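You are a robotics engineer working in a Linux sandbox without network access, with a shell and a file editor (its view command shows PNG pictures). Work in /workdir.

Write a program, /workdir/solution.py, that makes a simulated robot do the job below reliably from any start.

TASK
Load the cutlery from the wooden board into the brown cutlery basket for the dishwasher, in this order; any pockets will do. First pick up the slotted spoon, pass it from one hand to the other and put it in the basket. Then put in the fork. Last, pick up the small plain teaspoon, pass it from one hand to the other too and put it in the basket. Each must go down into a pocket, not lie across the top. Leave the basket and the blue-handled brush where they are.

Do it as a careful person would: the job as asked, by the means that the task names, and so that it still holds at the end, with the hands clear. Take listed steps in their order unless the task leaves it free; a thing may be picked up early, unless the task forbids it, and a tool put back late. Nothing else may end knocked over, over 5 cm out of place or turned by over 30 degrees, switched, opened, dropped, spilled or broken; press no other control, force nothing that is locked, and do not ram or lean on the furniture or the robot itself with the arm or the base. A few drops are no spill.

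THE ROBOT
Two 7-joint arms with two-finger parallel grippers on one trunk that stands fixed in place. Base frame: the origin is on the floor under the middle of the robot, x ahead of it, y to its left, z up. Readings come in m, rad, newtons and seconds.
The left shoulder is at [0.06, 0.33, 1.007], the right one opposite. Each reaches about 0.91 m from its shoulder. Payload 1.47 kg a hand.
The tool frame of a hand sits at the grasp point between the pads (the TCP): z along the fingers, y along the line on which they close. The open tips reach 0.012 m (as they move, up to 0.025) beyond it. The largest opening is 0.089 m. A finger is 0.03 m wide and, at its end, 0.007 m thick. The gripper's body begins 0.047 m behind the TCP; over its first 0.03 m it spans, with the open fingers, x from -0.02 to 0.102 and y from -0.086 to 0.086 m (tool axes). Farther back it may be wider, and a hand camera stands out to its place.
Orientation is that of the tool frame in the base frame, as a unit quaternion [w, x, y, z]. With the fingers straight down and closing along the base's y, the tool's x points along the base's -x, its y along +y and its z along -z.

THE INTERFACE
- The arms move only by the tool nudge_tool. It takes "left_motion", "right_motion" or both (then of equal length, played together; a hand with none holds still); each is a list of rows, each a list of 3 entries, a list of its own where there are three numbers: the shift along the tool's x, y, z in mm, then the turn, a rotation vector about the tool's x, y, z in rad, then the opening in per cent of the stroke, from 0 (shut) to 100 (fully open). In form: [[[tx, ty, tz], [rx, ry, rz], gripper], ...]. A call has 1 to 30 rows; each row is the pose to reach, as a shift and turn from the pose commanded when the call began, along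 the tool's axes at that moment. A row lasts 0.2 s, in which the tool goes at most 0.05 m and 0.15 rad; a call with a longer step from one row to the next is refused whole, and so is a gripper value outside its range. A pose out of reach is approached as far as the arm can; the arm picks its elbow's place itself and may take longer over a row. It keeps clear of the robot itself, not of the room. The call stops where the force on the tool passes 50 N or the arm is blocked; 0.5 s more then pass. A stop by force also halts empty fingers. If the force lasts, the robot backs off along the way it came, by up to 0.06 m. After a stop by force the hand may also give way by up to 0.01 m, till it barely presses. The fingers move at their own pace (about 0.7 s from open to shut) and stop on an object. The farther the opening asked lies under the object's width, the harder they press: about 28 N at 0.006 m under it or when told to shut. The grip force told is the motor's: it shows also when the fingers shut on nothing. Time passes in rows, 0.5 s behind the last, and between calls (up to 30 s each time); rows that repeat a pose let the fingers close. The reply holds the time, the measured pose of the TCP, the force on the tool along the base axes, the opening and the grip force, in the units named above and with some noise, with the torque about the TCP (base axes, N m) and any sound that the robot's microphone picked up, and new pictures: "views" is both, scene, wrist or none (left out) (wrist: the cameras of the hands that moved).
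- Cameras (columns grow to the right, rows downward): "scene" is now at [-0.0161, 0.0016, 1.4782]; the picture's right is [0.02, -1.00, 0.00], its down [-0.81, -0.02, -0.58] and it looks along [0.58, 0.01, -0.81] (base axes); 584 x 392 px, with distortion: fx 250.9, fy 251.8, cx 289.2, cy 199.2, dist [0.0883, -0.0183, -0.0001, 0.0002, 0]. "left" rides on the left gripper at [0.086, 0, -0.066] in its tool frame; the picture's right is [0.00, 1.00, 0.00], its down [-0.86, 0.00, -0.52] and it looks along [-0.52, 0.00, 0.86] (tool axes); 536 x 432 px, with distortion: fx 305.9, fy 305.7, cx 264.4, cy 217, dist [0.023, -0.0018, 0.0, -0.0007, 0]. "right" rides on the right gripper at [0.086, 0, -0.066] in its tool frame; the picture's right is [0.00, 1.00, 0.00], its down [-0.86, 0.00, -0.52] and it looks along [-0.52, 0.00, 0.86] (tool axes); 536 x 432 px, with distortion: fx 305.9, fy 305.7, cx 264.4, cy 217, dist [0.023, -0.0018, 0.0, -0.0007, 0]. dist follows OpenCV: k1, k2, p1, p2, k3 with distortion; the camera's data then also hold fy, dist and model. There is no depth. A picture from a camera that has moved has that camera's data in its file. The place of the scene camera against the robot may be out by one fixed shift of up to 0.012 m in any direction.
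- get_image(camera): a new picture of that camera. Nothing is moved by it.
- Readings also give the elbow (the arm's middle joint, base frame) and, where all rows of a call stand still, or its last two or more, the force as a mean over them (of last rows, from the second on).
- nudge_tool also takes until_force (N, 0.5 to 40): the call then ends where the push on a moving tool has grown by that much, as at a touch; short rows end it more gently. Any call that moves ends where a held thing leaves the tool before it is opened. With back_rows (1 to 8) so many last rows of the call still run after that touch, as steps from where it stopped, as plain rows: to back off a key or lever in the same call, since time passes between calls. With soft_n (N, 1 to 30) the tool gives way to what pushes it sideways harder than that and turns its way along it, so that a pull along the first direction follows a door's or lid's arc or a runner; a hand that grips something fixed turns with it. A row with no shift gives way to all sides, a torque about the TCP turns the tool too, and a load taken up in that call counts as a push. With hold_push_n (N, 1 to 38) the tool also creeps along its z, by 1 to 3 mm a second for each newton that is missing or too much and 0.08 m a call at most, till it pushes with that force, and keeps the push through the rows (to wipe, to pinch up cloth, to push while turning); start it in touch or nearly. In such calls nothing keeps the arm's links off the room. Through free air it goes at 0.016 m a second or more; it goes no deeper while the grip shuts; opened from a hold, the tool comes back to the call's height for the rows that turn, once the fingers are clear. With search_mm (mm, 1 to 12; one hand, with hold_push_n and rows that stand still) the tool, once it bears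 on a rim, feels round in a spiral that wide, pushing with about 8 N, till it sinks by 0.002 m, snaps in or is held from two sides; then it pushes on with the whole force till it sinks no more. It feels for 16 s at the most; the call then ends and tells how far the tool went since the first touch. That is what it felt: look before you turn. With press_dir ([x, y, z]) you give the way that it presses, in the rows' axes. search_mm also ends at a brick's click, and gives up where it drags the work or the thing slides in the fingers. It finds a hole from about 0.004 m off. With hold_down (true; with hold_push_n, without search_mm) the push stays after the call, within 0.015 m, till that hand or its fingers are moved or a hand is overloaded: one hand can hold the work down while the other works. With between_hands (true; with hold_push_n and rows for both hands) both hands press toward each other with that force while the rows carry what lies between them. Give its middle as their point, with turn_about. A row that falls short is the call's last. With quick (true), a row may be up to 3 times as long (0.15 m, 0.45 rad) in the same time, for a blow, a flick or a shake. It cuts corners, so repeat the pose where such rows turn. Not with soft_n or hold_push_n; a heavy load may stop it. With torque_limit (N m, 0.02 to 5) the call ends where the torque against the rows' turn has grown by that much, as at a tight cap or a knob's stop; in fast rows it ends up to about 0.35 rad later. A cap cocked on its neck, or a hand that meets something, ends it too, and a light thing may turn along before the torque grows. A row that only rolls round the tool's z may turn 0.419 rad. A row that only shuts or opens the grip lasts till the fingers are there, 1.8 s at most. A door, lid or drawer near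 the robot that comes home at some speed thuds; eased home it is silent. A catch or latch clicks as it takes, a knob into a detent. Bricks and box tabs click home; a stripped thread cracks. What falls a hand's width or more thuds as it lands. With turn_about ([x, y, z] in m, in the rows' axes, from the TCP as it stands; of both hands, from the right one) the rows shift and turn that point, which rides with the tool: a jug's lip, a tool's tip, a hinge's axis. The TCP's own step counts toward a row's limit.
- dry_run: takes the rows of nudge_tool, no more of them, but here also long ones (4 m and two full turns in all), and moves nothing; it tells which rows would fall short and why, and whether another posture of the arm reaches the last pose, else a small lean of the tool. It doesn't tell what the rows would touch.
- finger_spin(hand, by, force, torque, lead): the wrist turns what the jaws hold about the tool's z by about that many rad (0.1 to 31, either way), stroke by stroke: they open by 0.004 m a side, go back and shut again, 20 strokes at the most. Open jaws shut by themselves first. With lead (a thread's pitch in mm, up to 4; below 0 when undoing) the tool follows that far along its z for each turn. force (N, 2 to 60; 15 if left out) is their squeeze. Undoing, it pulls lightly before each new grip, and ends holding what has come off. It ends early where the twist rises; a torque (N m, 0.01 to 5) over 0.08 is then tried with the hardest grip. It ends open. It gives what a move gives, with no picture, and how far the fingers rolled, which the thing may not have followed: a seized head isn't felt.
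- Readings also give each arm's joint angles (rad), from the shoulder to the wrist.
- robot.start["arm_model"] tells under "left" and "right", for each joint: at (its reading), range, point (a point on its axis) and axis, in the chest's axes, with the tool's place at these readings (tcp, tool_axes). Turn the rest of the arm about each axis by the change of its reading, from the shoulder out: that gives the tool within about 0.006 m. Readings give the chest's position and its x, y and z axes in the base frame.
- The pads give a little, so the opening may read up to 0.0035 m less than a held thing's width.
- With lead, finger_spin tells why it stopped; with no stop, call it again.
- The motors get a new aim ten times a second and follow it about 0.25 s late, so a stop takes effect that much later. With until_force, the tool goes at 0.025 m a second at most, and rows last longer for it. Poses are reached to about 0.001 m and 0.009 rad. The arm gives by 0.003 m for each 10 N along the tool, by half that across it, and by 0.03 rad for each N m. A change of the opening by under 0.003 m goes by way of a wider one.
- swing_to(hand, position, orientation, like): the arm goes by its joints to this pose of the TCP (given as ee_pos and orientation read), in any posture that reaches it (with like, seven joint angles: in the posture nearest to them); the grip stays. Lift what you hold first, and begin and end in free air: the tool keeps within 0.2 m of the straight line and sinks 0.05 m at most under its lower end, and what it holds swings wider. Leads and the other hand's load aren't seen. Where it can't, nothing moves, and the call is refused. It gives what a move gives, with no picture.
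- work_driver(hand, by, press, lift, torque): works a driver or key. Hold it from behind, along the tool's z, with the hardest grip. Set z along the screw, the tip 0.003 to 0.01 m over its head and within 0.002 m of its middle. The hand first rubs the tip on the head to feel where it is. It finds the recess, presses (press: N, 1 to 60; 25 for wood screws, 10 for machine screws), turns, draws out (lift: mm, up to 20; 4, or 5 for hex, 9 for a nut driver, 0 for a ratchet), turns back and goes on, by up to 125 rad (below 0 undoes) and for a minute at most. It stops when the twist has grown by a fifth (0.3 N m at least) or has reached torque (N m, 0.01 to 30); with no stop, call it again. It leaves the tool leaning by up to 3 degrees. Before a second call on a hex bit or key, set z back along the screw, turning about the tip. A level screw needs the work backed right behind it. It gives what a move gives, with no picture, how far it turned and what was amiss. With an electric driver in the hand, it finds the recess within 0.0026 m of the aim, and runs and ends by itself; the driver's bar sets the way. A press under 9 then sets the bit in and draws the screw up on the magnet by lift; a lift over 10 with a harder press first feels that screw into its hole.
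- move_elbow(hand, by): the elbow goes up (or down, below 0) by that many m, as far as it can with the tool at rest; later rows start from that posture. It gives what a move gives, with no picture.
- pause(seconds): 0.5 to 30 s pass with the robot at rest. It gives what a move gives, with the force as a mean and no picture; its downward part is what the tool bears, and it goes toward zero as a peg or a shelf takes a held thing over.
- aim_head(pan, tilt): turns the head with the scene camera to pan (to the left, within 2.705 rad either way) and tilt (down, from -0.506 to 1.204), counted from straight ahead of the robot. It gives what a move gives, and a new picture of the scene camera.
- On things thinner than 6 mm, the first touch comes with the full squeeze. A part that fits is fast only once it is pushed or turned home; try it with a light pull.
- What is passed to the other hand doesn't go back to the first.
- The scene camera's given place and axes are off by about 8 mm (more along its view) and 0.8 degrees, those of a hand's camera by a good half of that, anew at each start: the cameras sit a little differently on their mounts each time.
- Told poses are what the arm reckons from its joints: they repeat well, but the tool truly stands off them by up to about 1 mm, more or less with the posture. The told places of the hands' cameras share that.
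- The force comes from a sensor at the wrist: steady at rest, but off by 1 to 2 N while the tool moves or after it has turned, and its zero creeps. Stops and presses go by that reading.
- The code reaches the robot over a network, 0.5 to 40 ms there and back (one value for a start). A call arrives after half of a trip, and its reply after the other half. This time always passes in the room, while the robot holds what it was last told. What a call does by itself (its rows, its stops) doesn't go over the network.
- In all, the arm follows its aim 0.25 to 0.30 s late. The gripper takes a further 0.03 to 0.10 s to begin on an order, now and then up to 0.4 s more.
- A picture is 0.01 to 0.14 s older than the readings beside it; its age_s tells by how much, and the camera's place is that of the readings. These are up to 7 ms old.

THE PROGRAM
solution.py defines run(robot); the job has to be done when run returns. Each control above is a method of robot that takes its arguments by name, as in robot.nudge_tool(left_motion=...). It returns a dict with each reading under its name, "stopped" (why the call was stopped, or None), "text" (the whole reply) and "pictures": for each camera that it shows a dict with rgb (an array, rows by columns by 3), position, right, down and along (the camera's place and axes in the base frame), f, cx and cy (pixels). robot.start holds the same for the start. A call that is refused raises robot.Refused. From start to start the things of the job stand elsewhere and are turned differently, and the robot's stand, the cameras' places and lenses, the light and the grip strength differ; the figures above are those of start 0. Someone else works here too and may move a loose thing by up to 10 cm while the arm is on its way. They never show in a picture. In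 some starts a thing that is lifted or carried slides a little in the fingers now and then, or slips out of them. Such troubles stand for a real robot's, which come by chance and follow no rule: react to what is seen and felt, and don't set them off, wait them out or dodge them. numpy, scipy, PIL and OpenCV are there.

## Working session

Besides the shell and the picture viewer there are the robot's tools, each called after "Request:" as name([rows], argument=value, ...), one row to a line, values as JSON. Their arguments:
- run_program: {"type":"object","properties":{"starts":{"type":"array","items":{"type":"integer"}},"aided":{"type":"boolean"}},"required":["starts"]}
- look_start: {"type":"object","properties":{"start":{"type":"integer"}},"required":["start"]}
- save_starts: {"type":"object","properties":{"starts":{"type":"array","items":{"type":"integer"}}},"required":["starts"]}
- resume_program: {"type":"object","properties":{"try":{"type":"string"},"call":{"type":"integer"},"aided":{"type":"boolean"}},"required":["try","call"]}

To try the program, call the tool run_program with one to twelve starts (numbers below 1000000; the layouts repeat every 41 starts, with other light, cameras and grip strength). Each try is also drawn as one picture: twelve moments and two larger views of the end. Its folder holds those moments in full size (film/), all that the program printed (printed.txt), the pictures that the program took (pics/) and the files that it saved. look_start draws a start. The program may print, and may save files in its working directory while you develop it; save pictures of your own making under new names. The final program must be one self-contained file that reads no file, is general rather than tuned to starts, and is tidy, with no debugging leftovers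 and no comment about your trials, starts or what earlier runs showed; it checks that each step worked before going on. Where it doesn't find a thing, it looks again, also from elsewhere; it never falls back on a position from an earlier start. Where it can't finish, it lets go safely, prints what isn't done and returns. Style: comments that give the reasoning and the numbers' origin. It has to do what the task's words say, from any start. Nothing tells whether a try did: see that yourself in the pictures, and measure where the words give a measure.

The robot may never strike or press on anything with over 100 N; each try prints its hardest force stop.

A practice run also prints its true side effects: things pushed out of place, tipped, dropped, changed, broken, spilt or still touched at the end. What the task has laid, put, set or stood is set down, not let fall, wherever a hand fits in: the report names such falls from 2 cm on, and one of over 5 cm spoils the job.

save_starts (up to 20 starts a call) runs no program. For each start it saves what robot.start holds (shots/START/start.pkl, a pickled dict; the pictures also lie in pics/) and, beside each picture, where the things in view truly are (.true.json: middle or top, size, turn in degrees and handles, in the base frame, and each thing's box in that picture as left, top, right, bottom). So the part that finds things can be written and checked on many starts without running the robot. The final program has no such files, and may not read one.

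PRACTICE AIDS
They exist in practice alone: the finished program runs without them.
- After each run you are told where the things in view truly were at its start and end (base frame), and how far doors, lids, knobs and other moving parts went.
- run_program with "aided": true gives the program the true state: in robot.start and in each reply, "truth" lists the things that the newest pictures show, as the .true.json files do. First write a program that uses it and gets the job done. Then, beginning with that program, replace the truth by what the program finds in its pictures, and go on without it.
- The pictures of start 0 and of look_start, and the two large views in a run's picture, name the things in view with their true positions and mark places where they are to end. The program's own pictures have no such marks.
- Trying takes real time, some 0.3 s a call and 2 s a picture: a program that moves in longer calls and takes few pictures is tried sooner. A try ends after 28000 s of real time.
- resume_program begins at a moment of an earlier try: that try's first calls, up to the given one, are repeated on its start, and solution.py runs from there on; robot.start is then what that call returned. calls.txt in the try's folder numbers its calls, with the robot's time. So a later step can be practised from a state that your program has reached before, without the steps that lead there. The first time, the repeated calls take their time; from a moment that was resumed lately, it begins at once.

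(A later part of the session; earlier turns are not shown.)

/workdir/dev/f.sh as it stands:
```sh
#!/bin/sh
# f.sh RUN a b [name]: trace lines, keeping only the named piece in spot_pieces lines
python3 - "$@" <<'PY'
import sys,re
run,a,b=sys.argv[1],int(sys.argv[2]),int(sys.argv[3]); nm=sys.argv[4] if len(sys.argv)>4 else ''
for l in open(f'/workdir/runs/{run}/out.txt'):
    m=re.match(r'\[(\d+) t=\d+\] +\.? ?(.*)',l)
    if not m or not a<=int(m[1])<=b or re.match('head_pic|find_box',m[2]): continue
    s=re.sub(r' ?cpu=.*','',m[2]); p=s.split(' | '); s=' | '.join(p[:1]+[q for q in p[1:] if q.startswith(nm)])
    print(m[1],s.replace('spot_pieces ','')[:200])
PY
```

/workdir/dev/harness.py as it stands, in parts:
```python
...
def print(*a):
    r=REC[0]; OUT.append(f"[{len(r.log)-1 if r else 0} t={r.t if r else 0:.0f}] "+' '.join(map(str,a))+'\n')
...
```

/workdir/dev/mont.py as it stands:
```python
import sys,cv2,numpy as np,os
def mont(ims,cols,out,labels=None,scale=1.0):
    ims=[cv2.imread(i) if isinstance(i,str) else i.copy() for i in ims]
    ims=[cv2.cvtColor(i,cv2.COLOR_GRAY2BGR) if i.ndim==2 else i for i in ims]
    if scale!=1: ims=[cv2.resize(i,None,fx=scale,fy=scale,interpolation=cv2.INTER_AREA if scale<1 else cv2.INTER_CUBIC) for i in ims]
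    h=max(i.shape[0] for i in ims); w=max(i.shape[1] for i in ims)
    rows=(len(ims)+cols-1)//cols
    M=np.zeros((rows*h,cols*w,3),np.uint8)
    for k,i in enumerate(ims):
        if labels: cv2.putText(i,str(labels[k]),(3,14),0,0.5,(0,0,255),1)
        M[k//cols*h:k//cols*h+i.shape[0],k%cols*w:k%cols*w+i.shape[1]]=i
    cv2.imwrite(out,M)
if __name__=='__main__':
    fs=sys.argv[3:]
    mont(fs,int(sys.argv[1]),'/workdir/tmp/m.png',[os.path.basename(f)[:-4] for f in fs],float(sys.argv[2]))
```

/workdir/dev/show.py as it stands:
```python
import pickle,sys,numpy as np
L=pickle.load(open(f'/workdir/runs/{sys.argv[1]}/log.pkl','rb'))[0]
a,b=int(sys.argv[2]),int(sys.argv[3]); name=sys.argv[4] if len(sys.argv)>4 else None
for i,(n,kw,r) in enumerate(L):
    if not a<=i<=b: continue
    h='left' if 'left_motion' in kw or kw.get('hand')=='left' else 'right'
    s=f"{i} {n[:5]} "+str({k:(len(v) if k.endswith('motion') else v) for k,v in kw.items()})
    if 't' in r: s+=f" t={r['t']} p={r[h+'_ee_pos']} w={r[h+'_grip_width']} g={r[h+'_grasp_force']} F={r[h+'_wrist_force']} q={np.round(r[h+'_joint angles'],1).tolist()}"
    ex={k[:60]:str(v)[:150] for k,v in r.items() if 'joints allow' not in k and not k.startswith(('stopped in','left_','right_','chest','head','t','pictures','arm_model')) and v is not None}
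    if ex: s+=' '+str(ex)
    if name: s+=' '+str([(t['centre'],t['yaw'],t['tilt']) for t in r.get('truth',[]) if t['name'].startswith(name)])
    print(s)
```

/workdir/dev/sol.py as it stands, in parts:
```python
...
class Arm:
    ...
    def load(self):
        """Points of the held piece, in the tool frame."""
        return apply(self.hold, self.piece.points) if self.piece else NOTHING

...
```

```bash
cd /workdir; cat src/50_plan.py
```

```text
# ------------------------------------------------------------------------------------------
# Planning. Each step weighs a grid of candidate poses and yields the possible ones as tuples
# that begin with their cost, cheapest first. A cost of 1 is about the edge of what is wanted;
# the weights only rank what is possible, and the limits in penalty() rule out what is not.
# ------------------------------------------------------------------------------------------

BITE = 0.014          # how far the tips pass a piece where the ground leaves them room
FULL_LEAN = 55 * DEG  # at 65 degrees the back of the hand would touch the board
HOVER = 0.035         # the last stretch to a grip runs along the fingers
TAKE_OPENING = 0.044  # the taking hand leaves 2 cm of play on either face of the handle
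TAKE_DEPTH = 0.036    # of the handle between its pads, which are 0.04 m long
TAKE_RUN_UP = 0.06    # it lines up with its tips 2.4 cm short of the handle's end

# A way to pinch a piece: how far from the handle's end, the camera's side (0 is toward the
# head), the tool's lean and cant, and how much wider than the piece the fingers come down.
Grip = namedtuple("Grip", "place side lean cant play")


def in_order(costs, more):
    """Yield (cost, index) from an array of costs; `more(*index)` is the slow part of a cost."""
    waiting = []
    for index in zip(*np.unravel_index(np.argsort(costs, axis=None), np.shape(costs))):
        while waiting and waiting[0][0] <= costs[index]:
            yield heapq.heappop(waiting)
        if np.isinf(costs[index]):
            break
        cost = float(costs[index] + more(*index))
        if np.isfinite(cost):
            heapq.heappush(waiting, (cost, index))
    yield from sorted(waiting)


def merged(plans):
    return heapq.merge(*plans, key=lambda entry: entry[0])


def cheapest(plan, purpose):
    for entry in plan:
        return entry[1:]
    raise Setback(f"found no way to {purpose}")


def viewpoints(arm, counter, points, distances, like, eye_cost):
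    """Tool poses whose camera looks down on the points, as (cost, arm, pose).

    Those are preferred that have the wrist rolled as in the pose `like`."""
    camera, target, obstacles = arm.camera, points.mean(axis=0), counter.skyline()
    opening = arm.opening if arm.piece else STROKE
    sighted = np.float32(~camera.blind(opening))
    aim = unit(Z - 0.15 * Y)  # above the picture's middle, since the fingers fill its foot
    turns = np.array([fingers_down(*angles) for angles in itertools.product(
        degrees(*range(0, 360, 15)), degrees(5, 22, 40, 58), degrees(0, 22, -22))])
    poses = shift(target) @ turns[:, None] @ shift(-apply(camera.mount, np.outer(distances, aim)))
    sights = (poses @ camera.mount)[..., :3, 3] - target
    costs = (arm.strain(poses) + np.arccos(unit(sights)[..., 2] - 1e-9) + 3 * np.array(distances)
             + 0.2 * abs(arm.posture(poses).roll - arm.posture(like).roll))

    def unseen(*index):
        eye = poses[index] @ camera.mount
        pixels = project(camera.lens, apply(inv(eye), points))
        return 4 * (1 - np.nan_to_num(sample(sighted, pixels[None])).mean()) + eye_cost(eye[:3, 3])

    for cost, index in in_order(costs, unseen):
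        if poses[index][2, 3] > arm.clear_height(poses[index], opening, counter.level, obstacles):
            yield cost, arm, poses[index]


def behind_basket(counter, points, eye):
    """The part of the points, which lie on the counter, that the basket hides from the eye."""
    rays = (eye - points) / (eye - points)[:, 2:]
    passing = points + rays * np.linspace(0.02, BASKET.height, 4)[:, None, None]
    return (norm(counter.from_basket(passing), axis=2) == 0).any(axis=0).mean()


def pinch(piece, counter, grip):
    """The tool pose for a grip on a lying piece, the piece's width there, and the tips' bite."""
    lying = counter.lying[piece]
    rear, spot, front = apply(lying, [piece.point(grip.place + k * PAD_HALF) for k in (-1, 0, 1)])
    pose = shift(spot) @ fingers_down(yaw_of(front - rear) + grip.side, grip.lean, grip.cant)
    between = piece.points[np.abs(piece.points[:, 0] - grip.place) < PAD_HALF]
    across = apply(inv(pose) @ lying, between)[:, 1]
    width = max(np.ptp(across), Piece.THICKNESS)
    opening = width + grip.play
    pose = pose @ shift([0.6 * PAD_HALF * np.sign(grip.lean),  # a leaning pad uses its low corner
                         (across.min() + across.max()) / 2, BITE - tip_reach(opening)])
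    tips = apply(pose, box_points(hand_boxes(opening)[:2]))
    too_deep = max(counter.ground(tips) - tips[:, 2].min(), 0) / -pose[2, 2]
    return pose @ shift(-too_deep * Z), width, BITE - too_deep


def grips(arm, piece, counter, places):
    """Ways to pinch a lying piece at the places, the best place first, as (cost, arm, grip)."""
    obstacles = counter.obstacles(but=piece)
    ways = list(itertools.starmap(Grip, itertools.product(
        places, degrees(0, 180), (*degrees(0, 12, -12, 25, -25, 40, -40), FULL_LEAN),
        degrees(0, 10, -10, 22, -22), (0.018, 0.009))))
    costs = np.array([0.15 * places.index(grip.place) + 0.8 * abs(grip.lean) + 3 * abs(grip.cant)
                      + 0.3 * (grip.play < 0.01)
                      + 0.4 * sum(tried.place == grip.place for tried in counter.tried)
                      for grip in ways])

    def awkwardness(index):
        pose, width, bite = pinch(piece, counter, ways[index])
        poses = pose @ shift([0 * Z, -HOVER * Z])
        cost = penalty(bite, 0.006, 0.0) + arm.strain(shift([0 * Z, 0.05 * Z]) @ pose).mean()
        if np.isinf(cost):
            return cost
        room = arm.gap(poses, width + ways[index].play, obstacles)
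        return cost + 2 * penalty(room, 0.008, 0.0005)

    return ((cost, arm, ways[index]) for cost, (index,) in in_order(costs, awkwardness))


def drags(arm, piece, counter):
    """Ways to set a corner of the shut fingers on either end of a piece that is hemmed in, and
    to draw that end sideways into the open, as (cost, arm, tool pose, stroke)."""
    lying, obstacles = counter.lying[piece], counter.obstacles(but=piece)
    spots = apply(lying, piece.sections[[8, -10], 1])  # the handle's and the head's broad parts
    strokes = np.outer([0.05, -0.05], unit(np.cross(lying[:3, 0], Z)))
    turns = np.array([fingers_down(yaw, lean)
                      @ shift([0.85 * PAD_HALF * np.sign(lean), 0, -tip_reach(0)])
                      for yaw in degrees(*range(0, 360, 15)) for lean in degrees(-30, 20, 35, 50)])
    poses = shift(spots)[:, None] @ turns
    fences = obstacles
    if counter.ground(spots) < counter.level:
        fences = np.vstack([fences, apply(counter.board, along(rectangle(BOARD.half), 0.01))])

    def hindrance(spot, way, stroke):
        end = spots[spot] + strokes[stroke]
        room = arm.gap(shift([0 * Z, strokes[stroke]]) @ poses[spot, way], 0, obstacles)
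        return (penalty(room, 0.008, 0.0005) + norm(end - arm.shoulder)
                + 2 * penalty(cdist([end[:2]], fences[:, :2]).min(), 0.1, 0.02)
                + 2 * ramp(counter.from_edge(end), 0.05, -0.05))

    costs = np.dstack([arm.strain(poses)] * len(strokes))
    return ((cost, arm, poses[spot, way], strokes[stroke])
            for cost, (spot, way, stroke) in in_order(costs, hindrance))


def board_spots(counter):
    """Spots on the board to handle a piece over, and their cost. A lost piece skids by up to
    0.2 m, and should neither leave the counter nor lodge against the basket."""
    spots = apply(counter.board, list(itertools.product(
        np.linspace(-0.24, 0.24, 9), np.linspace(-0.1, 0.1, 5), [0])))
    apart = norm(counter.from_basket(spots), axis=1)
    edge = ramp(counter.from_edge(spots), 0.2, 0.05) ** 2
    return spots, 2 * edge + 2 * penalty(apart, 0.25, 0.03)


def placings(piece, hold, counter, dips):
    """Poses of a held piece that just touch the board, with its head dipped by these angles
    and the hand above it, and their costs."""
    rolled = turn(X * np.arctan2(-hold[2, 1], -hold[2, 2])) @ shift(-piece.middle)
    turns = np.array([turn(Z * heading) @ turn(Y * dip) @ rolled
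                      for heading in degrees(*range(0, 360, 20)) for dip in dips])
    turns[:, 2, 3] -= [apply(turned, piece.points)[:, 2].min() for turned in turns]
    spots, costs = board_spots(counter)
    return (shift(spots)[:, None] @ turns).reshape(-1, 4, 4), np.repeat(costs, len(turns))


def taking_pose(piece, side):
    """The tool pose, in the piece's frame, that has the handle flat between the pads and in
    line with the fingers. Held so, the piece reaches far down into a pocket."""
    end, inner = piece.point(0.004), piece.point(TAKE_DEPTH)
    slope = np.arctan2(inner[2] - end[2], inner[0] - end[0])
    return (shift(inner) @ turn(Y * (np.pi / 2 - slope)) @ turn(Z * side * np.pi / 2)
            @ shift(-tip_reach(0) * Z))


def meetings(giver, taker, piece, hold, counter):
    """Places for the hands to meet, as (cost, the giver's pose, the taker's pose relative to it).

    They meet in a V, just over the brush's height: what is lost there does not fall far."""
    obstacles = counter.obstacles(but=piece)
    relatives = np.array([hold @ taking_pose(piece, side) for side in (1, -1)])
    hand = box_points(hand_boxes(TAKE_OPENING), 6)
    apart = np.array([gap_to_boxes(hand_boxes(0.03), apply(pose, hand)) for pose in relatives])
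    placed, costs = placings(piece, hold, counter, degrees(30, 45))
    givings = shift((BRUSH_HEIGHT + 0.01) * Z) @ placed @ inv(hold)
    takings = givings[:, None, None] @ relatives[:, None] @ shift([0 * Z, -TAKE_RUN_UP * Z])
    # What the taker loses, the taker has to reach: 0.7 m with the fingers straight down.
    far = np.maximum(norm(givings[:, :2, 3] - taker.shoulder[:2], axis=1) - 0.55, 0)
    # Each wrist keeps to its own side, or the arms would cross.
    abreast = ((taker.posture(takings[:, :, 0]).wrist - giver.posture(givings).wrist[:, None])
               @ unit(taker.shoulder - giver.shoulder))
    costs = ((costs + giver.strain(givings) + 3 * far)[:, None] + penalty(apart, 0.015, 0.004)
             + taker.strain(takings).max(axis=2) + penalty(abreast, 0.36, 0.2))

    def tightness(place, side):
        room = min(giver.gap(givings[place], 0.03, obstacles),
                   taker.gap(takings[place, side], TAKE_OPENING, obstacles))
        return penalty(room, 0.04, 0.012)

    return ((cost, givings[place], relatives[side])
            for cost, (place, side) in in_order(costs, tightness))


def rests(arm, arms, counter, lean):
    """Tool poses that lay the held piece on the board, as (cost, pose).

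    It is to lie where each of the arms can pinch its handle with this lean."""
    obstacles, opening = counter.obstacles(), arm.opening + RELEASE_PLAY
    placed, costs = placings(arm.piece, arm.hold, counter, degrees(0, 15, -15, 30))
    poses = placed @ inv(arm.hold)
    lowest = np.minimum((poses[:, 2, :3] @ box_points(hand_boxes(opening)).T).min(axis=1)
                        + poses[:, 2, 3], arm.posture(poses).wrist[:, 2] - LINK_RADIUS)
    poses[:, 2, 3] += np.maximum(counter.level - lowest, 0)
    falls = (poses @ arm.hold @ shift(arm.piece.middle))[:, 2, 3] - counter.level
    handle = arm.piece.point(0.04)
    pinches = np.array([shift(apply(pose, handle)) @ fingers_down(yaw_of(pose[:, 0]), lean)
                        for pose in placed]) @ shift(-HOVER * Z)
    costs = (costs + arm.strain(poses) + 60 * falls + sum(other.strain(pinches) for other in arms)
             + 0.1 * norm(poses - arm.pose, axis=(1, 2)))

    def tightness(index):
        beside = cdist(apply(poses[index], arm.load)[:, :2], obstacles[:, :2]).min()
        room = min(beside, arm.gap(poses[index], opening, obstacles),
                   *(other.gap(pinches[index], opening, obstacles) for other in arms))
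        return 2 * penalty(room, 0.05, 0.01)

    return ((cost, poses[index]) for cost, index in in_order(costs, tightness))


def pocket_costs(counter):
    """Pockets near the counter's edge are shunned: the basket may jut out there, and a piece
    that slips may bounce to the floor. Filling them in pairs leaves the hand room at the rest."""
    costs = 3 * ramp(counter.from_edge(apply(counter.basket, POCKETS)), 0.2, -0.05) ** 2
    for pocket in counter.loaded.values():
        costs += 0.5 / len(counter.loaded) * (POCKETS[:, 0] != POCKETS[pocket, 0])
        costs[pocket] = np.inf
    return costs - costs.min()


def lowerings(arm, piece, hold, opening, counter, limit=np.inf):
    """Ways down into a free pocket, as (cost, pocket, tool poses in the basket's frame).

    The poses have the piece's foot over the rim, just over it, well down, and at its deepest."""
    obstacles = counter.obstacles(but=piece)
    top, foot = sorted(apply(hold, [piece.point(0), piece.point(piece.length)]),
                       key=lambda end: norm(end - tip_reach(0) * Z))
    points, (x, y, z) = apply(hold, piece.points), unit(foot - top)
    paths, costs = [], []
    for yaw, tilt in itertools.product(degrees(*range(0, 360, 15)), degrees(*range(-30, 31, 10))):
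        turned = fingers_down(yaw, tilt - np.arctan2(x, z), np.arcsin(y)) @ shift(-foot)
        # The foot enters in the pocket's middle. If the piece is tilted, the foot drifts
        # to one side on its way down by as much as the part at the rim does to the other.
        sink = 0.5 * np.tan(tilt) * turn(Z * yaw)[:3, 0] - Z
        for short in (0.0, 0.012, 0.024):  # of the floor, where the rim is in the hand's way
            depth = POCKET_DEPTH - short
            paths.append(shift([0.03 * Z, 0.01 * Z, 0.7 * depth * sink, depth * sink]) @ turned)
            inside = np.vstack([apply(pose, points) for pose in paths[-1][2:]])
            play = (POCKET_HALF - np.abs(inside[inside[:, 2] < 0, :2])).min()
            costs.append(0.3 * abs(tilt) + 70 * short + penalty(play, 0.022, 0.002))
    paths = shift(POCKETS)[:, None, None] @ np.array(paths)
    # A piece that was picked up by one end may have sagged toward the line of the fingers, by up
    # to 0.4 rad. Its foot should then still come down over the basket, not beside it.
    sagged = paths[:, :, 1, :2] @ np.r_[foot + 0.4 * (norm(foot) * Z - z * foot), 1]
    overboard = (np.abs(sagged) > BASKET.half - 0.01).any(axis=2)
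    costs = (pocket_costs(counter)[:, None] + costs + 0.5 * overboard
             + arm.strain(counter.basket @ paths[:, :, ::3]).max(axis=2))
    costs[costs > limit] = np.inf

    def tightness(pocket, way):
        lowest = counter.basket @ paths[pocket, way, [3, 2]]
        return 2 * penalty(arm.gap(lowest, opening + RELEASE_PLAY, obstacles), 0.018, 0.003)

    return ((cost, int(index[0]), paths[index]) for cost, index in in_order(costs, tightness))


def stagings(arm, goal, counter):
    """Tool poses low over the board that are already turned like the goal, as (cost, pose)."""
    obstacles = counter.skyline()
    spots, costs = board_spots(counter)
    poses = shift(spots - min(apply(goal, arm.load), key=lambda point: point[2])) @ goal
    way = sum(norm(poses[:, :3, 3] - end[:3, 3], axis=1) for end in (arm.pose, goal))

    def strain_when_clear(index):
        poses[index, 2, 3] = arm.clear_height(poses[index], arm.opening, counter.level, obstacles)
        return arm.strain(poses[index])

    return ((cost, poses[index]) for cost, index in in_order(costs + 2 * way, strain_when_clear))
```

```bash
cd /workdir; cat src/60_job.py
```

```text
# ------------------------------------------------------------------------------------------
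# The job.
# ------------------------------------------------------------------------------------------

class Job:
    USUAL_LEVEL = 0.9  # of kitchen counters: only the first guess, the board's size tells the rest

    def __init__(self, robot):
        self.robot = robot
        readings = dict(robot.start)
        self.arms = [Arm(robot, side, readings) for side in ("left", "right")]
        self.taker, self.giver = self.arms
        self.counter = None
        self.head_error = np.eye(4)  # takes what the head's camera sees to where the hands' see it
        self.to_do = list(PIECES)    # the pieces not yet known to be in the basket
        self.passed = set()          # the pieces that the taker has had from the giver
        self.laid_down = None        # the piece that lies as a hand has laid it
        self.upset = False           # whether a setback has left the hands in doubt

    # -- getting about

    def go(self, arm, pose, opening=None):
        arm.travel(pose, self.counter.level, self.counter.skyline(), opening)

    def park(self, arm):
        """Take a hand up and out to its own side, away from the counter and the head's view."""
        pose = shift(arm.shoulder + [0.22, 0.2 * np.sign(arm.shoulder[1]), 0.2]) @ fingers_down(0)
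        if norm(arm.pose - pose) < 0.03:
            return
        if self.counter:
            self.go(arm, pose)
        else:  # nothing has been seen yet, so it keeps over the height of a basket
            arm.travel(pose, self.USUAL_LEVEL + BASKET.height, NOTHING)
        arm.unwind()

    def go_alone(self, arm, pose, opening=None):
        for other in self.arms:
            if other is not arm or (abs(arm.joints[2]) > 2.2 and not arm.piece):
                self.park(other)
        self.go(arm, pose, opening)

    # -- looking

    def look(self, arms, points, distances, like=None, eye_cost=lambda eye: 0):
        """A picture of the points, by whichever of the arms has the best view."""
        arm, pose = cheapest(merged(
            viewpoints(arm, self.counter, points, distances, arm.pose if like is None else like,
                       eye_cost) for arm in arms), "look there")
        self.go_alone(arm, pose, None if arm.piece else STROKE)
        return arm.camera.picture()

    def head_picture(self, reply):
        data = reply["pictures"]["scene"]
        return Picture(data, self.head_error @ told_pose(data), colour_cast(data["rgb"], 1.0))

    def glance(self):
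        """The rough poses of the board and the basket, from the head's camera."""
        for arm in self.arms:
            self.park(arm)
        for pan, tilt in ((0, 0.85), (0.5, 0.85), (-0.5, 0.85), (0, 0.6), (0.9, 0.7), (-0.9, 0.7)):
            picture = self.head_picture(self.robot.aim_head(pan=pan, tilt=tilt))
            ahead = np.array([0.6, 0, self.USUAL_LEVEL])  # 0.9 m around this is all within reach
            board, board_seen = find_box(BOARD, picture, picture.wood(), ahead, 0.9, 0.04)
            ahead[2] = board[2, 3] - BOARD.height + BASKET.height
            basket, basket_seen = find_box(BASKET, picture, picture.basket(), ahead, 0.9, 0.01)
            if min(board_seen, basket_seen) > 0.55:  # more than two sides, which a corner has too
                return board, basket
        raise Setback("did not find the board and the basket")

    def survey(self):
        """Find everything. The hand that is nearer to the basket is the one to take."""
        board, basket = self.glance()
        self.counter = counter = Counter(board, basket)
        self.taker, self.giver = sorted(self.arms,
                                        key=lambda arm: arm.shoulder @ (board - basket)[:3, 3])
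        pictures = [self.view_board(arm) for arm in (self.giver, self.taker)]
        counter.board, seen = fit(BOARD.outline, board, [(p, p.wood()) for p in pictures],
                                  (0.03, 0.03, 0.03, 0, 0, 0.1), reach=30)
        if seen < 0.25:  # so near, a view may hold little more than one of the four edges
            raise Setback("the hands' cameras did not make out the board's edges")
        self.measure_basket()
        self.head_error = counter.basket @ inv(basket) @ self.head_error
        counter.lying = self.spot_pieces(pictures[:1], counter.board[:3, 3], 0.35)

    def view_board(self, arm):
        """A picture of the whole board, with the hand's camera calibrated."""
        board = self.counter.board
        picture = self.look([arm], apply(board, along(rectangle(BOARD.half), 0.04)), (0.43, 0.5))
        tool = arm.pose
        # A finger that stood against the dark floor shows in a closer look at the board.
        for part in (0.5, 0.25, 0.7):
            if not arm.camera.calibrated:
                spots = apply(board, np.outer([part, -part], BOARD.half[0] * X))
                nearer = min(spots, key=lambda spot: norm(spot - arm.shoulder))
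                self.look([arm], nearer[None], (0.2, 0.26))
        if not arm.camera.calibrated:
            raise Setback(f"the {arm.side} hand's camera did not make out the fingers")
        picture.pose = tool @ arm.camera.mount
        return picture

    def measure_basket(self):
        """Find the basket anew, from above, and return the picture."""
        counter = self.counter
        rim = apply(counter.basket, along(rectangle(BASKET.half + 0.04), 0.03))
        centre = np.r_[counter.basket[:2, 3], counter.level - BOARD.height + BASKET.height]
        for distances in ((0.3, 0.35, 0.4), (0.45, 0.5), (0.26,)):
            picture = self.look([self.holder() or self.taker], rim, distances)
            basket, seen = find_box(BASKET, picture, picture.basket(), centre, 0.4, 0.005)
            if seen > 0.5:  # what the hand holds may hide a good part
                # It looks the same turned end for end; its pockets keep their numbers.
                reverse = basket[:, 0] @ counter.basket[:, 0] < 0
                counter.basket = basket @ turn(Z * np.pi * reverse)
                counter.basket[2, 3] = centre[2]
                return picture
        raise Setback("the basket is not where it was")

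    def check_basket(self):
        """Make sure that nobody has moved the basket. The head's camera needs no move for that,
        but is only good to three pixels or 12 mm; in doubt, a hand's camera decides."""
        picture = self.head_picture(self.robot.get_image(camera="scene"))
        known, evidence = self.counter.basket, picture.basket()
        basket, seen = find_box(BASKET, picture, evidence, known[:3, 3], 0.4, 0)
        if (norm((basket - known)[:3, 3]) > 0.012
                and seen > agreement(BASKET.outline, known, picture, evidence) + 0.05):
            self.measure_basket()
            if norm((self.counter.basket - known)[:3, 3]) > 0.01:
                raise Postponed("the basket has been moved")

    def spot_pieces(self, pictures, centre, within):
        """Note where the pictures show the brush, and return the poses of the pieces in them."""
        counter = self.counter
        grid = plan_grid(counter.board[:3, 3] + BRUSH_HEIGHT * Z, 0.4, 0.006)
        for picture in pictures:
            blue = sample(picture.blue(), picture.project(grid - BRUSH_HEIGHT / 2 * Z))
            counter.blue = np.where(np.isnan(blue), counter.blue, blue)
        counter.brush = grid[counter.blue > 0.5]
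        return find_pieces(self.to_do, pictures, counter, centre, within)

    def examine(self, piece, arms, like=None):
        """Measure how a piece lies, from two close views, one from either side of it.

        Returns how far that is from what was known of it."""
        counter, lying = self.counter, self.counter.lying[piece]
        points, pictures = apply(lying, piece.points), []

        def bearing(eye):
            return np.arctan2(np.cross(lying[:3, 0], eye - lying[:3, 3])[2], eye[2] - lying[2, 3])

        def eye_cost(eye):
            parallax = np.array([abs(bearing(eye) - bearing(p.pose[:3, 3])) for p in pictures])
            return 3 * behind_basket(counter, points, eye) + 2 * penalty(parallax, 0.4, 0).sum()

        for _ in range(2):
            pictures.append(self.look(arms, points, (0.22, 0.28, 0.35), like, eye_cost))
        del counter.lying[piece]
        counter.lying.update(self.spot_pieces(pictures, apply(lying, piece.middle), 0.2))
        if piece not in counter.lying:
            raise Setback("it is not where it was")
        return piece.distance(counter.lying[piece], lying)

    def shows(self, picture, piece, spot, within):
        """Whether a missing piece lies near the spot. A shadow can fool one view, so two close
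        ones have to agree."""
        found = self.spot_pieces([picture], spot, within)
        if piece in found:
            self.counter.lying[piece] = found[piece]
            with suppress(Setback):
                self.examine(piece, self.arms)
                return True
            self.counter.lying.pop(piece, None)
        return False

    def search_for(self, piece):
        """Look where a piece was lost, then all over the board and round the basket."""
        counter = self.counter
        lost = [arm.lost_at for arm in self.arms if arm.lost_at is not None]
        for spot in (*lost, *apply(counter.board, np.outer([0, 0.2, -0.2], X)),
                     *apply(counter.basket, along(rectangle(BASKET.half + 0.06), 0.25)[:-1])):
            spot = np.r_[spot[:2], counter.level]
            area = plan_grid(spot, 0.16, 0.06).reshape(-1, 3)
            with suppress(Setback):
                picture = self.look(self.arms, area, (0.36, 0.43),
                                    eye_cost=lambda eye: 3 * behind_basket(counter, area, eye))
                if self.shows(picture, piece, spot, 0.35):
                    return
        if not any(norm(counter.from_basket(spot)) < 0.05 for spot in lost):
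            raise Setback("it is nowhere to be seen")
        # Steel mirrors the basket's brown, so a piece can hardly be seen inside it.
        counter.loaded[piece] = cdist(apply(counter.basket, POCKETS), lost).min(axis=1).argmin()
        counter.strays.append(piece)

    # -- picking up and laying down

    def holder(self):
        return next((arm for arm in (self.taker, self.giver) if arm.piece), None)

    def awaits_passing(self, piece):
        return piece.to_pass and piece not in self.passed

    def hands_for(self, piece):
        """The hands that can take the next step with a piece. Once passed, it never goes back."""
        if not piece.to_pass:
            return self.arms
        return [self.giver] if self.awaits_passing(piece) else [self.taker]

    def choose_grip(self, piece):
        """The best arm and grip for a lying piece, and whether they serve for its next step.

        Rather than take that step awkwardly, it is better to lay the piece down anew, once."""
        counter, passing = self.counter, self.awaits_passing(piece)
        places = piece.necks if passing else piece.ends
        least, best, kinds = np.inf if piece is self.laid_down else 2.5, None, set()
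        for cost, arm, grip in merged(grips(arm, piece, counter, places)
                                      for arm in self.hands_for(piece)):
            if cost > least - 0.2:  # none of the rest can be much better
                break
            kind = (arm, grip.place, grip.side, grip.lean)  # the rest matters little afterward
            if kind not in kinds:
                kinds.add(kind)
                pose, width, _ = pinch(piece, counter, grip)
                hold = inv(pose) @ counter.lying[piece]
                onward = (meetings(arm, self.taker, piece, hold, counter) if passing
                          else lowerings(arm, piece, hold, width, counter, least - cost))
                total = cost + next(onward, [np.inf])[0]
                if total < least:
                    least, best = total, (arm, grip, True)
        if best:
            return best
        arms = [self.taker] if piece in self.passed else self.arms
        for _, arm, grip in merged(grips(arm, piece, counter, piece.necks + piece.ends)
                                   for arm in arms):
            return arm, grip, False
        if self.examine(piece, arms) < 0.006:  # it does lie as was thought
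            self.draw_out(piece, arms)
        raise Postponed("no hand fitted round it")

    def draw_out(self, piece, arms):
        """Set a finger on a piece that is hemmed in, and draw it into the open."""
        arm, pose, stroke = cheapest(merged(drags(arm, piece, self.counter) for arm in arms),
                                     "get at it")
        self.go_alone(arm, shift(HOVER * Z) @ pose, 0.0)
        arm.touch(shift(-0.01 * Z) @ pose, step=0.003)
        arm.drag(stroke, force=4)
        arm.move(shift(HOVER * Z) @ arm.pose)
        self.examine(piece, arms)

    def still_lies(self, piece, arm):
        """Whether the hand's camera shows the piece as it was measured: somebody may have moved
        it while the hand was on its way. The fit's own scatter is under 4 mm."""
        known, picture = self.counter.lying[piece], arm.camera.picture()
        view = picture, picture.steel(self.counter)
        pose, _ = fit(piece.outline, known, [view], (0.01, 0.01, 0, 0, 0, 0.1), piece.middle, 20)
        return likeness(piece, pose, *view) > 0.6 and piece.distance(pose, known) < 0.005

    def line_up(self, piece):
        """Measure a piece, choose a grip and bring the hand to just short of it."""
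        counter = self.counter
        arm, grip, serves = self.choose_grip(piece)
        for attempt in range(4):
            surprise = self.examine(piece, [arm], pinch(piece, counter, grip)[0])
            if surprise > 0.006:  # about the room that a grip leaves beside the fingers
                arm, grip, serves = self.choose_grip(piece)
            if surprise < 0.02:  # or else the views were aimed amiss
                pose, width, _ = pinch(piece, counter, grip)
                self.go_alone(arm, pose @ shift(-HOVER * Z), width + grip.play)
                if self.still_lies(piece, arm) or attempt >= 2:  # the fingers may be hiding it
                    return arm, grip, serves
        raise Setback("it lay differently at every look")

    def pick_up(self, piece):
        counter = self.counter
        arm, grip, serves = self.line_up(piece)
        pose, width, _ = pinch(piece, counter, grip)
        counter.tried.append(grip)
        if not arm.touch(pose @ shift(-0.012 * Z)):
            arm.touch(pose @ shift(0.01 * Z), step=0.003)
        if (inv(pose) @ arm.pose)[2, 3] < -0.008:  # the board's height is known to 4 mm
            raise Setback("the fingers came down on something")
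        # The tips swing forward as they shut; the hand draws back by as much.
        arm.take(piece, counter.lying[piece], width,
                 max(tip_reach(width) - tip_reach(arm.opening), 0))
        del counter.lying[piece], counter.tried[:]
        self.laid_down = self.taker.lost_at = self.giver.lost_at = None
        # The basket's walls lean outward: what lies against them is drawn away as it rises.
        away = min(counter.from_basket(apply(arm.pose, arm.load)), key=norm)
        aside = unit(counter.from_basket(arm.pose[:3, 3])) * max(0.04 - norm(away), 0)
        arm.move(shift(0.03 * Z + aside) @ arm.pose)
        if not serves:
            self.lay_down(arm, 0.02)
            raise Postponed("it lay awkwardly, and has been laid down anew")

    def lay_down(self, arm, play=0.07):
        """Lay the held piece on the board; it may hang lower than is known, by the play."""
        piece = arm.piece
        arms = [self.giver if self.awaits_passing(piece) else self.taker]
        pose, = cheapest(rests(arm, arms, self.counter, FULL_LEAN * (piece in self.passed)),
                         "lay it down")
        self.go_alone(arm, shift(play * Z) @ pose)
        arm.touch(shift(-0.012 * Z) @ pose)
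        self.counter.lying[piece], self.laid_down = pose @ arm.hold, piece
        self.let_go(arm)

    def let_go(self, arm):
        arm.release()
        with suppress(Setback):  # at the end of its reach the hand may not get all the way
            arm.move(arm.pose @ shift(-TAKE_RUN_UP * Z))

    # -- passing

    def pass_over(self, piece):
        giver, taker = self.giver, self.taker
        if not giver.piece:
            raise Setback("the wrong hand has it")
        giving, relative = cheapest(meetings(giver, taker, piece, giver.hold, self.counter),
                                    "pass it")
        self.go_alone(giver, giving)
        taking = giver.pose @ relative
        self.go(taker, taking @ shift(-TAKE_RUN_UP * Z), TAKE_OPENING)
        giver.check_hold()
        if taker.touch(taking, force=4):
            raise Setback("the taking hand met something")
        giver.check_hold()
        taker.take(piece, giver.pose @ giver.hold, Piece.THICKNESS)
        giver.release()
        self.passed.add(piece)
        giver.move(giver.pose @ shift(-0.05 * Z))
        taker.check_hold()

    # -- putting in

    def put_in(self, arm):
        counter, piece = self.counter, arm.piece
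        pocket, path = cheapest(lowerings(arm, piece, arm.hold, arm.opening, counter), "lower it")
        over, entry, deep, deepest = counter.basket @ path
        self.turn_upright(arm, over)
        self.go_alone(arm, over)
        self.check_basket()
        if norm(arm.pose - over) > 0.03:  # the hand went off to measure the basket
            self.go(arm, over)
        # The basket is light and slides easily, so the least force that can be felt ends the way.
        if not arm.touch(entry, deep, force=2):
            arm.touch(deepest, shift(-0.012 * Z) @ deepest, force=2, step=0.003)
        # It may have slid out of the fingers by 2 cm, and so reach the floor early. What stops
        # higher up has met something else, and would fall too far.
        if apply(inv(counter.basket) @ arm.pose, arm.load)[:, 2].min() > 0.032 - POCKET_DEPTH:
            arm.barred.append(over)
            arm.move(entry, over)
            raise Setback("it met something on its way into the pocket")
        arm.release()
        counter.loaded[piece] = pocket
        with suppress(Setback):
            arm.move(shift(0.03 * Z) @ arm.pose @ shift(-0.05 * Z))
        self.check_loaded(arm, piece)

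    def check_loaded(self, arm, piece):
        """Look from above that the basket stands as before, and the piece has not fallen out.
        It would lie within half a pocket and its own length of where it was let go."""
        counter, picture = self.counter, self.measure_basket()
        pocket = apply(counter.basket, POCKETS[counter.loaded[piece]])
        if self.shows(picture, piece, pocket, POCKET_HALF[0] + piece.length):
            del counter.loaded[piece]
            arm.lost_at = pocket
            raise Setback("it lies beside the basket")

    def turn_upright(self, arm, goal):
        """Make the turn for the goal low over the open board, not beside or over the basket."""
        for _, pose in itertools.islice(stagings(arm, goal, self.counter), 1):
            self.go_alone(arm, pose)

    # -- the whole

    def load_next(self):
        """Take the steps that are still to be taken with the next piece."""
        counter, piece = self.counter, self.to_do[0]
        if not (self.holder() or piece in counter.lying or piece in counter.loaded):
            self.search_for(piece)
        if piece in counter.lying:
            self.pick_up(piece)
        if self.holder() and self.awaits_passing(piece):
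            self.pass_over(piece)
        if self.holder():
            self.put_in(self.holder())
        self.to_do.remove(piece)
        if piece in counter.strays:
            print(f"{piece.name}: not confirmed; it fell over the basket and lies nowhere else")
        else:
            print(f"{piece.name}: in the basket")

    def regroup(self):
        """After a setback, get the hands clear and the piece to where it can be tried again."""
        for arm in self.arms:
            with suppress(Setback):
                arm.check_hold()
            if not arm.piece and arm.pose[2, 3] < self.counter.level + 0.2:
                self.let_go(arm)
        if self.holder():
            self.lay_down(self.holder())

    def persist(self, name, step):
        """Try a step until it works; tell whether it did.

        Slips come by chance, but any other setback that keeps coming is taken to be for good."""
        setbacks = []
        while len(setbacks) < 40:
            try:
                if self.upset and self.counter:
                    self.regroup()
                self.upset = False
                step()
                return True
            except (Setback, self.robot.Refused) as setback:
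                print(f"{name}: {setback}")
                self.upset |= not isinstance(setback, Postponed)
                setbacks.append(str(setback))
                if setbacks.count(str(setback)) > 5 and not isinstance(setback, Slip):
                    break
        return False

    def withdraw(self):
        if self.holder():
            self.lay_down(self.holder())
        for arm in self.arms:
            self.park(arm)


def run(robot):
    job = Job(robot)
    try:
        going = job.persist("looking round", job.survey)
        while going and job.to_do:
            going = job.persist(job.to_do[0].name, job.load_next)
    finally:
        job.persist("withdrawing", job.withdraw)
        if job.to_do:
            print("Not done: loading the", ", the ".join(piece.name for piece in job.to_do))
```

```bash
cd /workdir; sh dev/f.sh 030_start76 60 150 fork
```

```text
62 measure_basket 
62 views 1
62 put_in {'slotted spoon': 5}
62 slotted spoon: in the basket
62 choose_grip right place 0.15 side/lean/cant [180.0, 12.0, 0.0] play 0.018
71 views 2 | fork [615, -149, 890] yaw -98 pitch -0 roll -0 err [0, 0, 0] -0 tilt 0
74 still_lies True
75 touch right hit=False left [0, 0, -1] w=40.5
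76 touch right hit=True left [1, 0, 13] w=40.5
77 take right fork w=22.1 at [606, -208, 908]
81 turn_upright 
83 fork: it slipped out of the right hand
90 views 1 | fork [638, 26, 873] yaw 69 pitch -0 roll -0 err [0, 3, -5] -1 tilt 0
98 views 2 | fork [636, 21, 878] yaw 69 pitch 1 roll 1 err [-2, -2, 0] -1 tilt 0
98 choose_grip left place 0.085 side/lean/cant [180.0, 0.0, 0.0] play 0.018
106 views 2 | fork [638, 23, 877] yaw 70 pitch -0 roll -0 err [0, 0, -1] 0 tilt 0
109 still_lies False
115 views 2 | fork [639, 24, 876] yaw 70 pitch -1 roll 0 err [1, 1, -2] -0 tilt 0
118 still_lies False
124 views 2 | fork [638, 23, 877] yaw 70 pitch -0 roll -0 err [0, 0, -1] 0 tilt 0
127 still_lies False
128 touch left hit=False left [-1, 0, 0] w=24.8
129 touch left hit=True left [0, 1, 12] w=24.8
130 take left fork w=7.6 at [638, 22, 892]
134 touch left hit=True left [0, 0, 33] w=7.6
136 lay_down 
136 fork: it lay awkwardly, and has been laid down anew
136 choose_grip left place 0.15 side/lean/cant [0.0, -25.0, 0.0] play 0.018
142 views 2
142 fork: it is not where it was
150 views 1
```

```bash
cd /workdir; python3 dev/show.py 030_start76 124 143 | cut -c1-330; python3 - <<'E'
import pickle
L=pickle.load(open('runs/030_start76/log.pkl','rb'))[0]
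for i,(n,kw,r) in enumerate(L):
    if r.get('truth') and (85<i<150): print(i,[(t['name'][:6],t.get('centre',t.get('top')),t['yaw'],t.get('tilt')) for t in r['truth'] if t['name'][:4] in('boar','wood','fork','teas','cutl','brow','bask')]) if n=='get_image' else None
E
ls runs/030_start76/pics | head -60; cat runs/030_start76/printed.txt | head
```

```text
124 get_i {'camera': 'left'}
125 dry_r {'left_motion': 6} {'every row is in reach': ''}
126 nudge {'left_motion': 6} t=209.4 p=[0.6376, 0.0224, 0.9253] w=0.0248 g=0.1 F=[0.2, -1.4, -0.6] q=[0.4, 0.7, 0.1, 1.2, -0.1, 1.3, -1.4]
127 get_i {'camera': 'left'}
128 nudge {'left_motion': 5, 'until_force': 3} t=211.7 p=[0.6375, 0.0216, 0.9016] w=0.0248 g=0.1 F=[0.0, -0.5, -0.2] q=[0.4, 0.7, 0.1, 1.2, -0.1, 1.2, -1.4]
129 nudge {'left_motion': 8, 'until_force': 3} t=213.4 p=[0.6385, 0.022, 0.8922] w=0.0248 g=0.3 F=[0.1, 0.7, 0.9] q=[0.4, 0.7, 0.1, 1.2, -0.1, 1.2, -1.4] {'stopped': "stopped in row 6 (left hand): the force on the tool changed by as much as was asked; the commanded pose now lies on the row's line, as far along as th"}
130 nudge {'left_motion': 5} t=215.1 p=[0.6385, 0.0219, 0.8923] w=0.0076 g=28.0 F=[0.3, 0.2, 0.0] q=[0.4, 0.7, 0.1, 1.2, -0.1, 1.2, -1.4]
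131 nudge {'left_motion': 1} t=215.8 p=[0.6274, 0.0015, 0.922] w=0.0076 g=27.9 F=[0.2, 2.9, -0.6] q=[0.4, 0.7, 0.1, 1.2, -0.1, 1.3, -1.3]
132 dry_r {'left_motion': 6} {'every row is in reach': ''}
133 nudge {'left_motion': 6} t=217.8 p=[0.5413, -0.1104, 0.9248] w=0.0076 g=27.8 F=[0.6, 2.9, 2.8] q=[0.6, 0.7, 0.2, 1.2, -0.1, 1.3, -1.3]
134 nudge {'left_motion': 7, 'until_force': 3} t=218.8 p=[0.5413, -0.1089, 0.9227] w=0.0076 g=28.0 F=[-0.2, 3.1, -0.2] q=[0.6, 0.7, 0.2, 1.2, -0.1, 1.3, -1.3] {'stopped': "stopped in row 2 (left hand): the force on the tool changed by as much as was asked; the commanded pose now lies on the row's line, as far along as th"}
135 nudge {'left_motion': 2} t=219.9 p=[0.5406, -0.1112, 0.9237] w=0.0253 g=0.1 F=[-0.2, 0.2, -0.1] q=[0.6, 0.7, 0.2, 1.2, -0.1, 1.3, -1.3]
136 nudge {'left_motion': 2} t=220.8 p=[0.5403, -0.1105, 0.9838] w=0.0253 g=0.1 F=[-0.6, 0.1, -0.3] q=[0.6, 0.7, 0.2, 1.0, -0.1, 1.4, -1.3]
137 dry_r {'left_motion': 23} {'every row is in reach': ''}
138 nudge {'left_motion': 23} t=227.6 p=[0.4856, -0.123, 1.0096] w=0.0888 g=0.0 F=[-1.2, 1.5, 1.8] q=[1.1, 0.4, -0.2, 1.5, -0.3, 1.1, 1.3]
139 get_i {'camera': 'left'}
140 dry_r {'left_motion': 8} {'every row is in reach': ''}
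141 nudge {'left_motion': 8} t=229.9 p=[0.4658, -0.1152, 1.0006] w=0.0888 g=0.1 F=[-1.2, 1.2, 1.5] q=[1.2, 0.2, -0.3, 1.8, -0.5, 0.9, 2.1]
142 get_i {'camera': 'left'}
143 nudge {'left_motion': 2} t=232.1 p=[0.4657, -0.1153, 1.0007] w=0.0888 g=0.1 F=[-1.2, 1.4, 1.3] q=[1.2, 0.2, -0.3, 1.8, -0.5, 0.9, 2.1]
90 [('cutler', [0.593, 0.253, 0.934], -116.0, 0), ('fork', [0.638, 0.023, 0.878], 70.0, 0), ('teaspo', [0.57, -0.36, 0.887], 0.0, 0)]
95 [('cutler', [0.593, 0.253, 0.934], -116.0, 0), ('fork', [0.638, 0.023, 0.878], 70.0, 0), ('teaspo', [0.57, -0.36, 0.887], 0.0, 0)]
98 [('cutler', [0.593, 0.253, 0.934], -116.0, 0), ('fork', [0.638, 0.023, 0.878], 70.0, 0), ('teaspo', [0.57, -0.36, 0.887], 0.0, 0)]
103 [('cutler', [0.593, 0.253, 0.934], -116.0, 0), ('fork', [0.638, 0.023, 0.878], 70.0, 0), ('teaspo', [0.57, -0.36, 0.887], 0.0, 0)]
106 [('cutler', [0.593, 0.253, 0.934], -116.0, 0), ('fork', [0.638, 0.023, 0.878], 70.0, 0), ('teaspo', [0.57, -0.36, 0.887], 0.0, 0)]
109 [('cutler', [0.593, 0.253, 0.934], -116.0, 0), ('fork', [0.638, 0.023, 0.878], 70.0, 0), ('teaspo', [0.57, -0.36, 0.887], 0.0, 0)]
112 [('cutler', [0.593, 0.253, 0.934], -116.0, 0), ('fork', [0.638, 0.023, 0.878], 70.0, 0), ('teaspo', [0.57, -0.36, 0.887], 0.0, 0)]
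115 [('cutler', [0.593, 0.253, 0.934], -116.0, 0), ('fork', [0.638, 0.023, 0.878], 70.0, 0), ('teaspo', [0.57, -0.36, 0.887], 0.0, 0)]
118 [('cutler', [0.593, 0.253, 0.934], -116.0, 0), ('fork', [0.638, 0.023, 0.878], 70.0, 0), ('teaspo', [0.57, -0.36, 0.887], 0.0, 0)]
121 [('cutler', [0.593, 0.253, 0.934], -116.0, 0), ('fork', [0.638, 0.023, 0.878], 70.0, 0), ('teaspo', [0.57, -0.36, 0.887], 0.0, 0)]
124 [('cutler', [0.593, 0.253, 0.934], -116.0, 0), ('fork', [0.638, 0.023, 0.878], 70.0, 0), ('teaspo', [0.57, -0.36, 0.887], 0.0, 0)]
127 [('cutler', [0.593, 0.253, 0.934], -116.0, 0), ('fork', [0.638, 0.023, 0.878], 70.0, 0), ('teaspo', [0.57, -0.36, 0.887], 0.0, 0)]
139 [('cutler', [0.593, 0.253, 0.934], -116.0, 0), ('fork', [0.544, -0.107, 0.878], 54.0, 0), ('teaspo', [0.554, -0.466, 0.887], 9.0, 13)]
142 [('cutler', [0.593, 0.253, 0.934], -116.0, 0), ('fork', [0.544, -0.107, 0.878], 54.0, 0), ('teaspo', [0.554, -0.466, 0.887], 9.0, 13)]
000_left.json
000_left.png
000_right.json
000_right.png
000_scene.json
000_scene.png
001_left.json
001_left.png
002_right.json
002_right.png
009_scene.json
009_scene.png
012_right.json
012_right.png
016_right.json
016_right.png
022_left.json
022_left.png
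025_left.json
025_left.png
029_left.json
029_left.png
036_right.json
036_right.png
040_right.json
040_right.png
044_right.json
044_right.png
069_scene.json
069_scene.png
078_left.json
078_left.png
086_right.json
086_right.png
089_right.json
089_right.png
092_right.json
092_right.png
111_left.json
111_left.png
117_right.json
117_right.png
120_right.json
120_right.png
127_left.json
127_left.png
130_left.json
130_left.png
133_left.json
133_left.png
137_left.json
137_left.png
140_left.json
140_left.png
143_left.json
143_left.png
146_left.json
146_left.png
150_left.json
150_left.png
```

View /workdir/runs/030_start76/film.png

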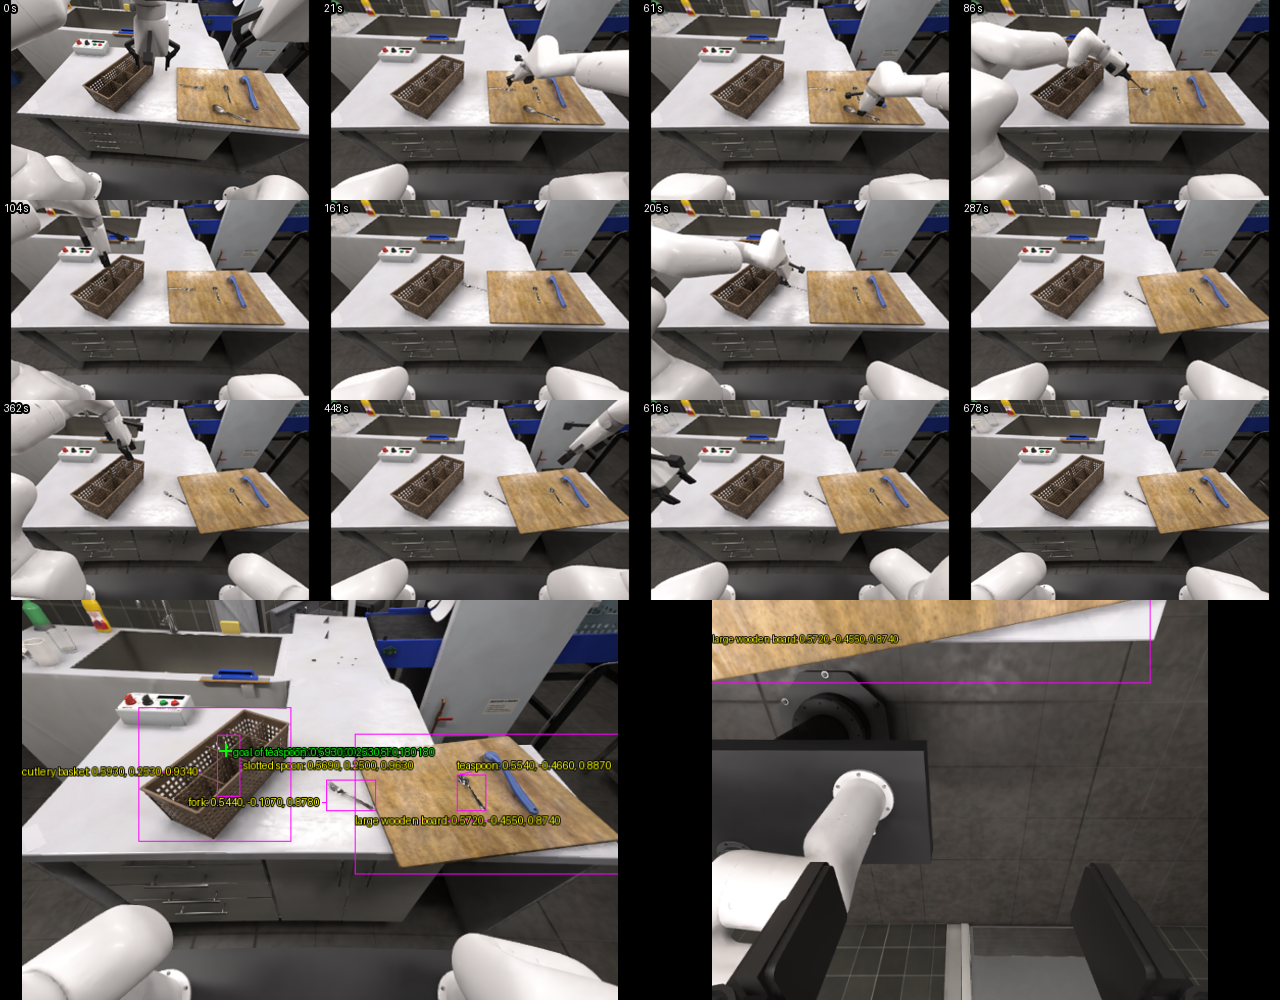

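```bash
cd /workdir; ls runs/030_start76/pics/*.png | sed -n 28,40p; cat dev/bm.py; python3 dev/mont.py 2 1 runs/030_start76/pics/156_left.png runs/030_start76/pics/159_left.png 2>&1 | tail -1
```

```text
runs/030_start76/pics/143_left.png
runs/030_start76/pics/146_left.png
runs/030_start76/pics/150_left.png
runs/030_start76/pics/153_left.png
runs/030_start76/pics/166_left.png
runs/030_start76/pics/170_left.png
runs/030_start76/pics/179_right.png
runs/030_start76/pics/182_right.png
runs/030_start76/pics/185_right.png
runs/030_start76/pics/191_left.png
runs/030_start76/pics/194_left.png
runs/030_start76/pics/197_left.png
runs/030_start76/pics/201_left.png
import pickle,sys,glob,numpy as np
# calls in which the basket moved
for pat in sys.argv[1:]:
  for d in sorted(glob.glob(f'/workdir/runs/{pat}_start*')):
    try: L=pickle.load(open(d+'/log.pkl','rb'))[0]
    except Exception: continue
    last=None; s=[]
    for i,(n,kw,r) in enumerate(L):
        for t in r.get('truth',[]):
            if t['name']=='cutlery basket':
                c=np.array(t['centre'])
                if last is not None and np.linalg.norm(c-last)>0.0025: s.append(f"{i}:{np.linalg.norm(c-last)*1000:.0f}mm")
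                last=c
    if s: print(d[14:],s)
AttributeError: 'NoneType' object has no attribute 'ndim'
```

```bash
cd /workdir; python3 dev/mont.py 2 1 runs/030_start76/pics/150_left.png runs/030_start76/pics/153_left.png; python3 - <<'E'
import pickle,sys,glob,numpy as np
for d in sorted(glob.glob('/workdir/runs/*_start*')):
    try: L=pickle.load(open(d+'/log.pkl','rb'))[0]
    except Exception: continue
    last={}; s=[]
    for i,(n,kw,r) in enumerate(L):
        for t in (r.get('truth') or []):
            if 'board' in t['name'] or 'brush' in t['name']:
                c=np.array(t.get('centre',t.get('top')))
                if t['name'] in last and np.linalg.norm(c-last[t['name']])>0.0025: s.append(f"{t['name'][-5:]} {i}:{np.linalg.norm(c-last[t['name']])*1000:.0f}mm")
                last[t['name']]=c
    if s: print(d[14:],s)
E
```

```text
Traceback (most recent call last):
  File "<stdin>", line 6, in <module>
ValueError: too many values to unpack (expected 3)
```

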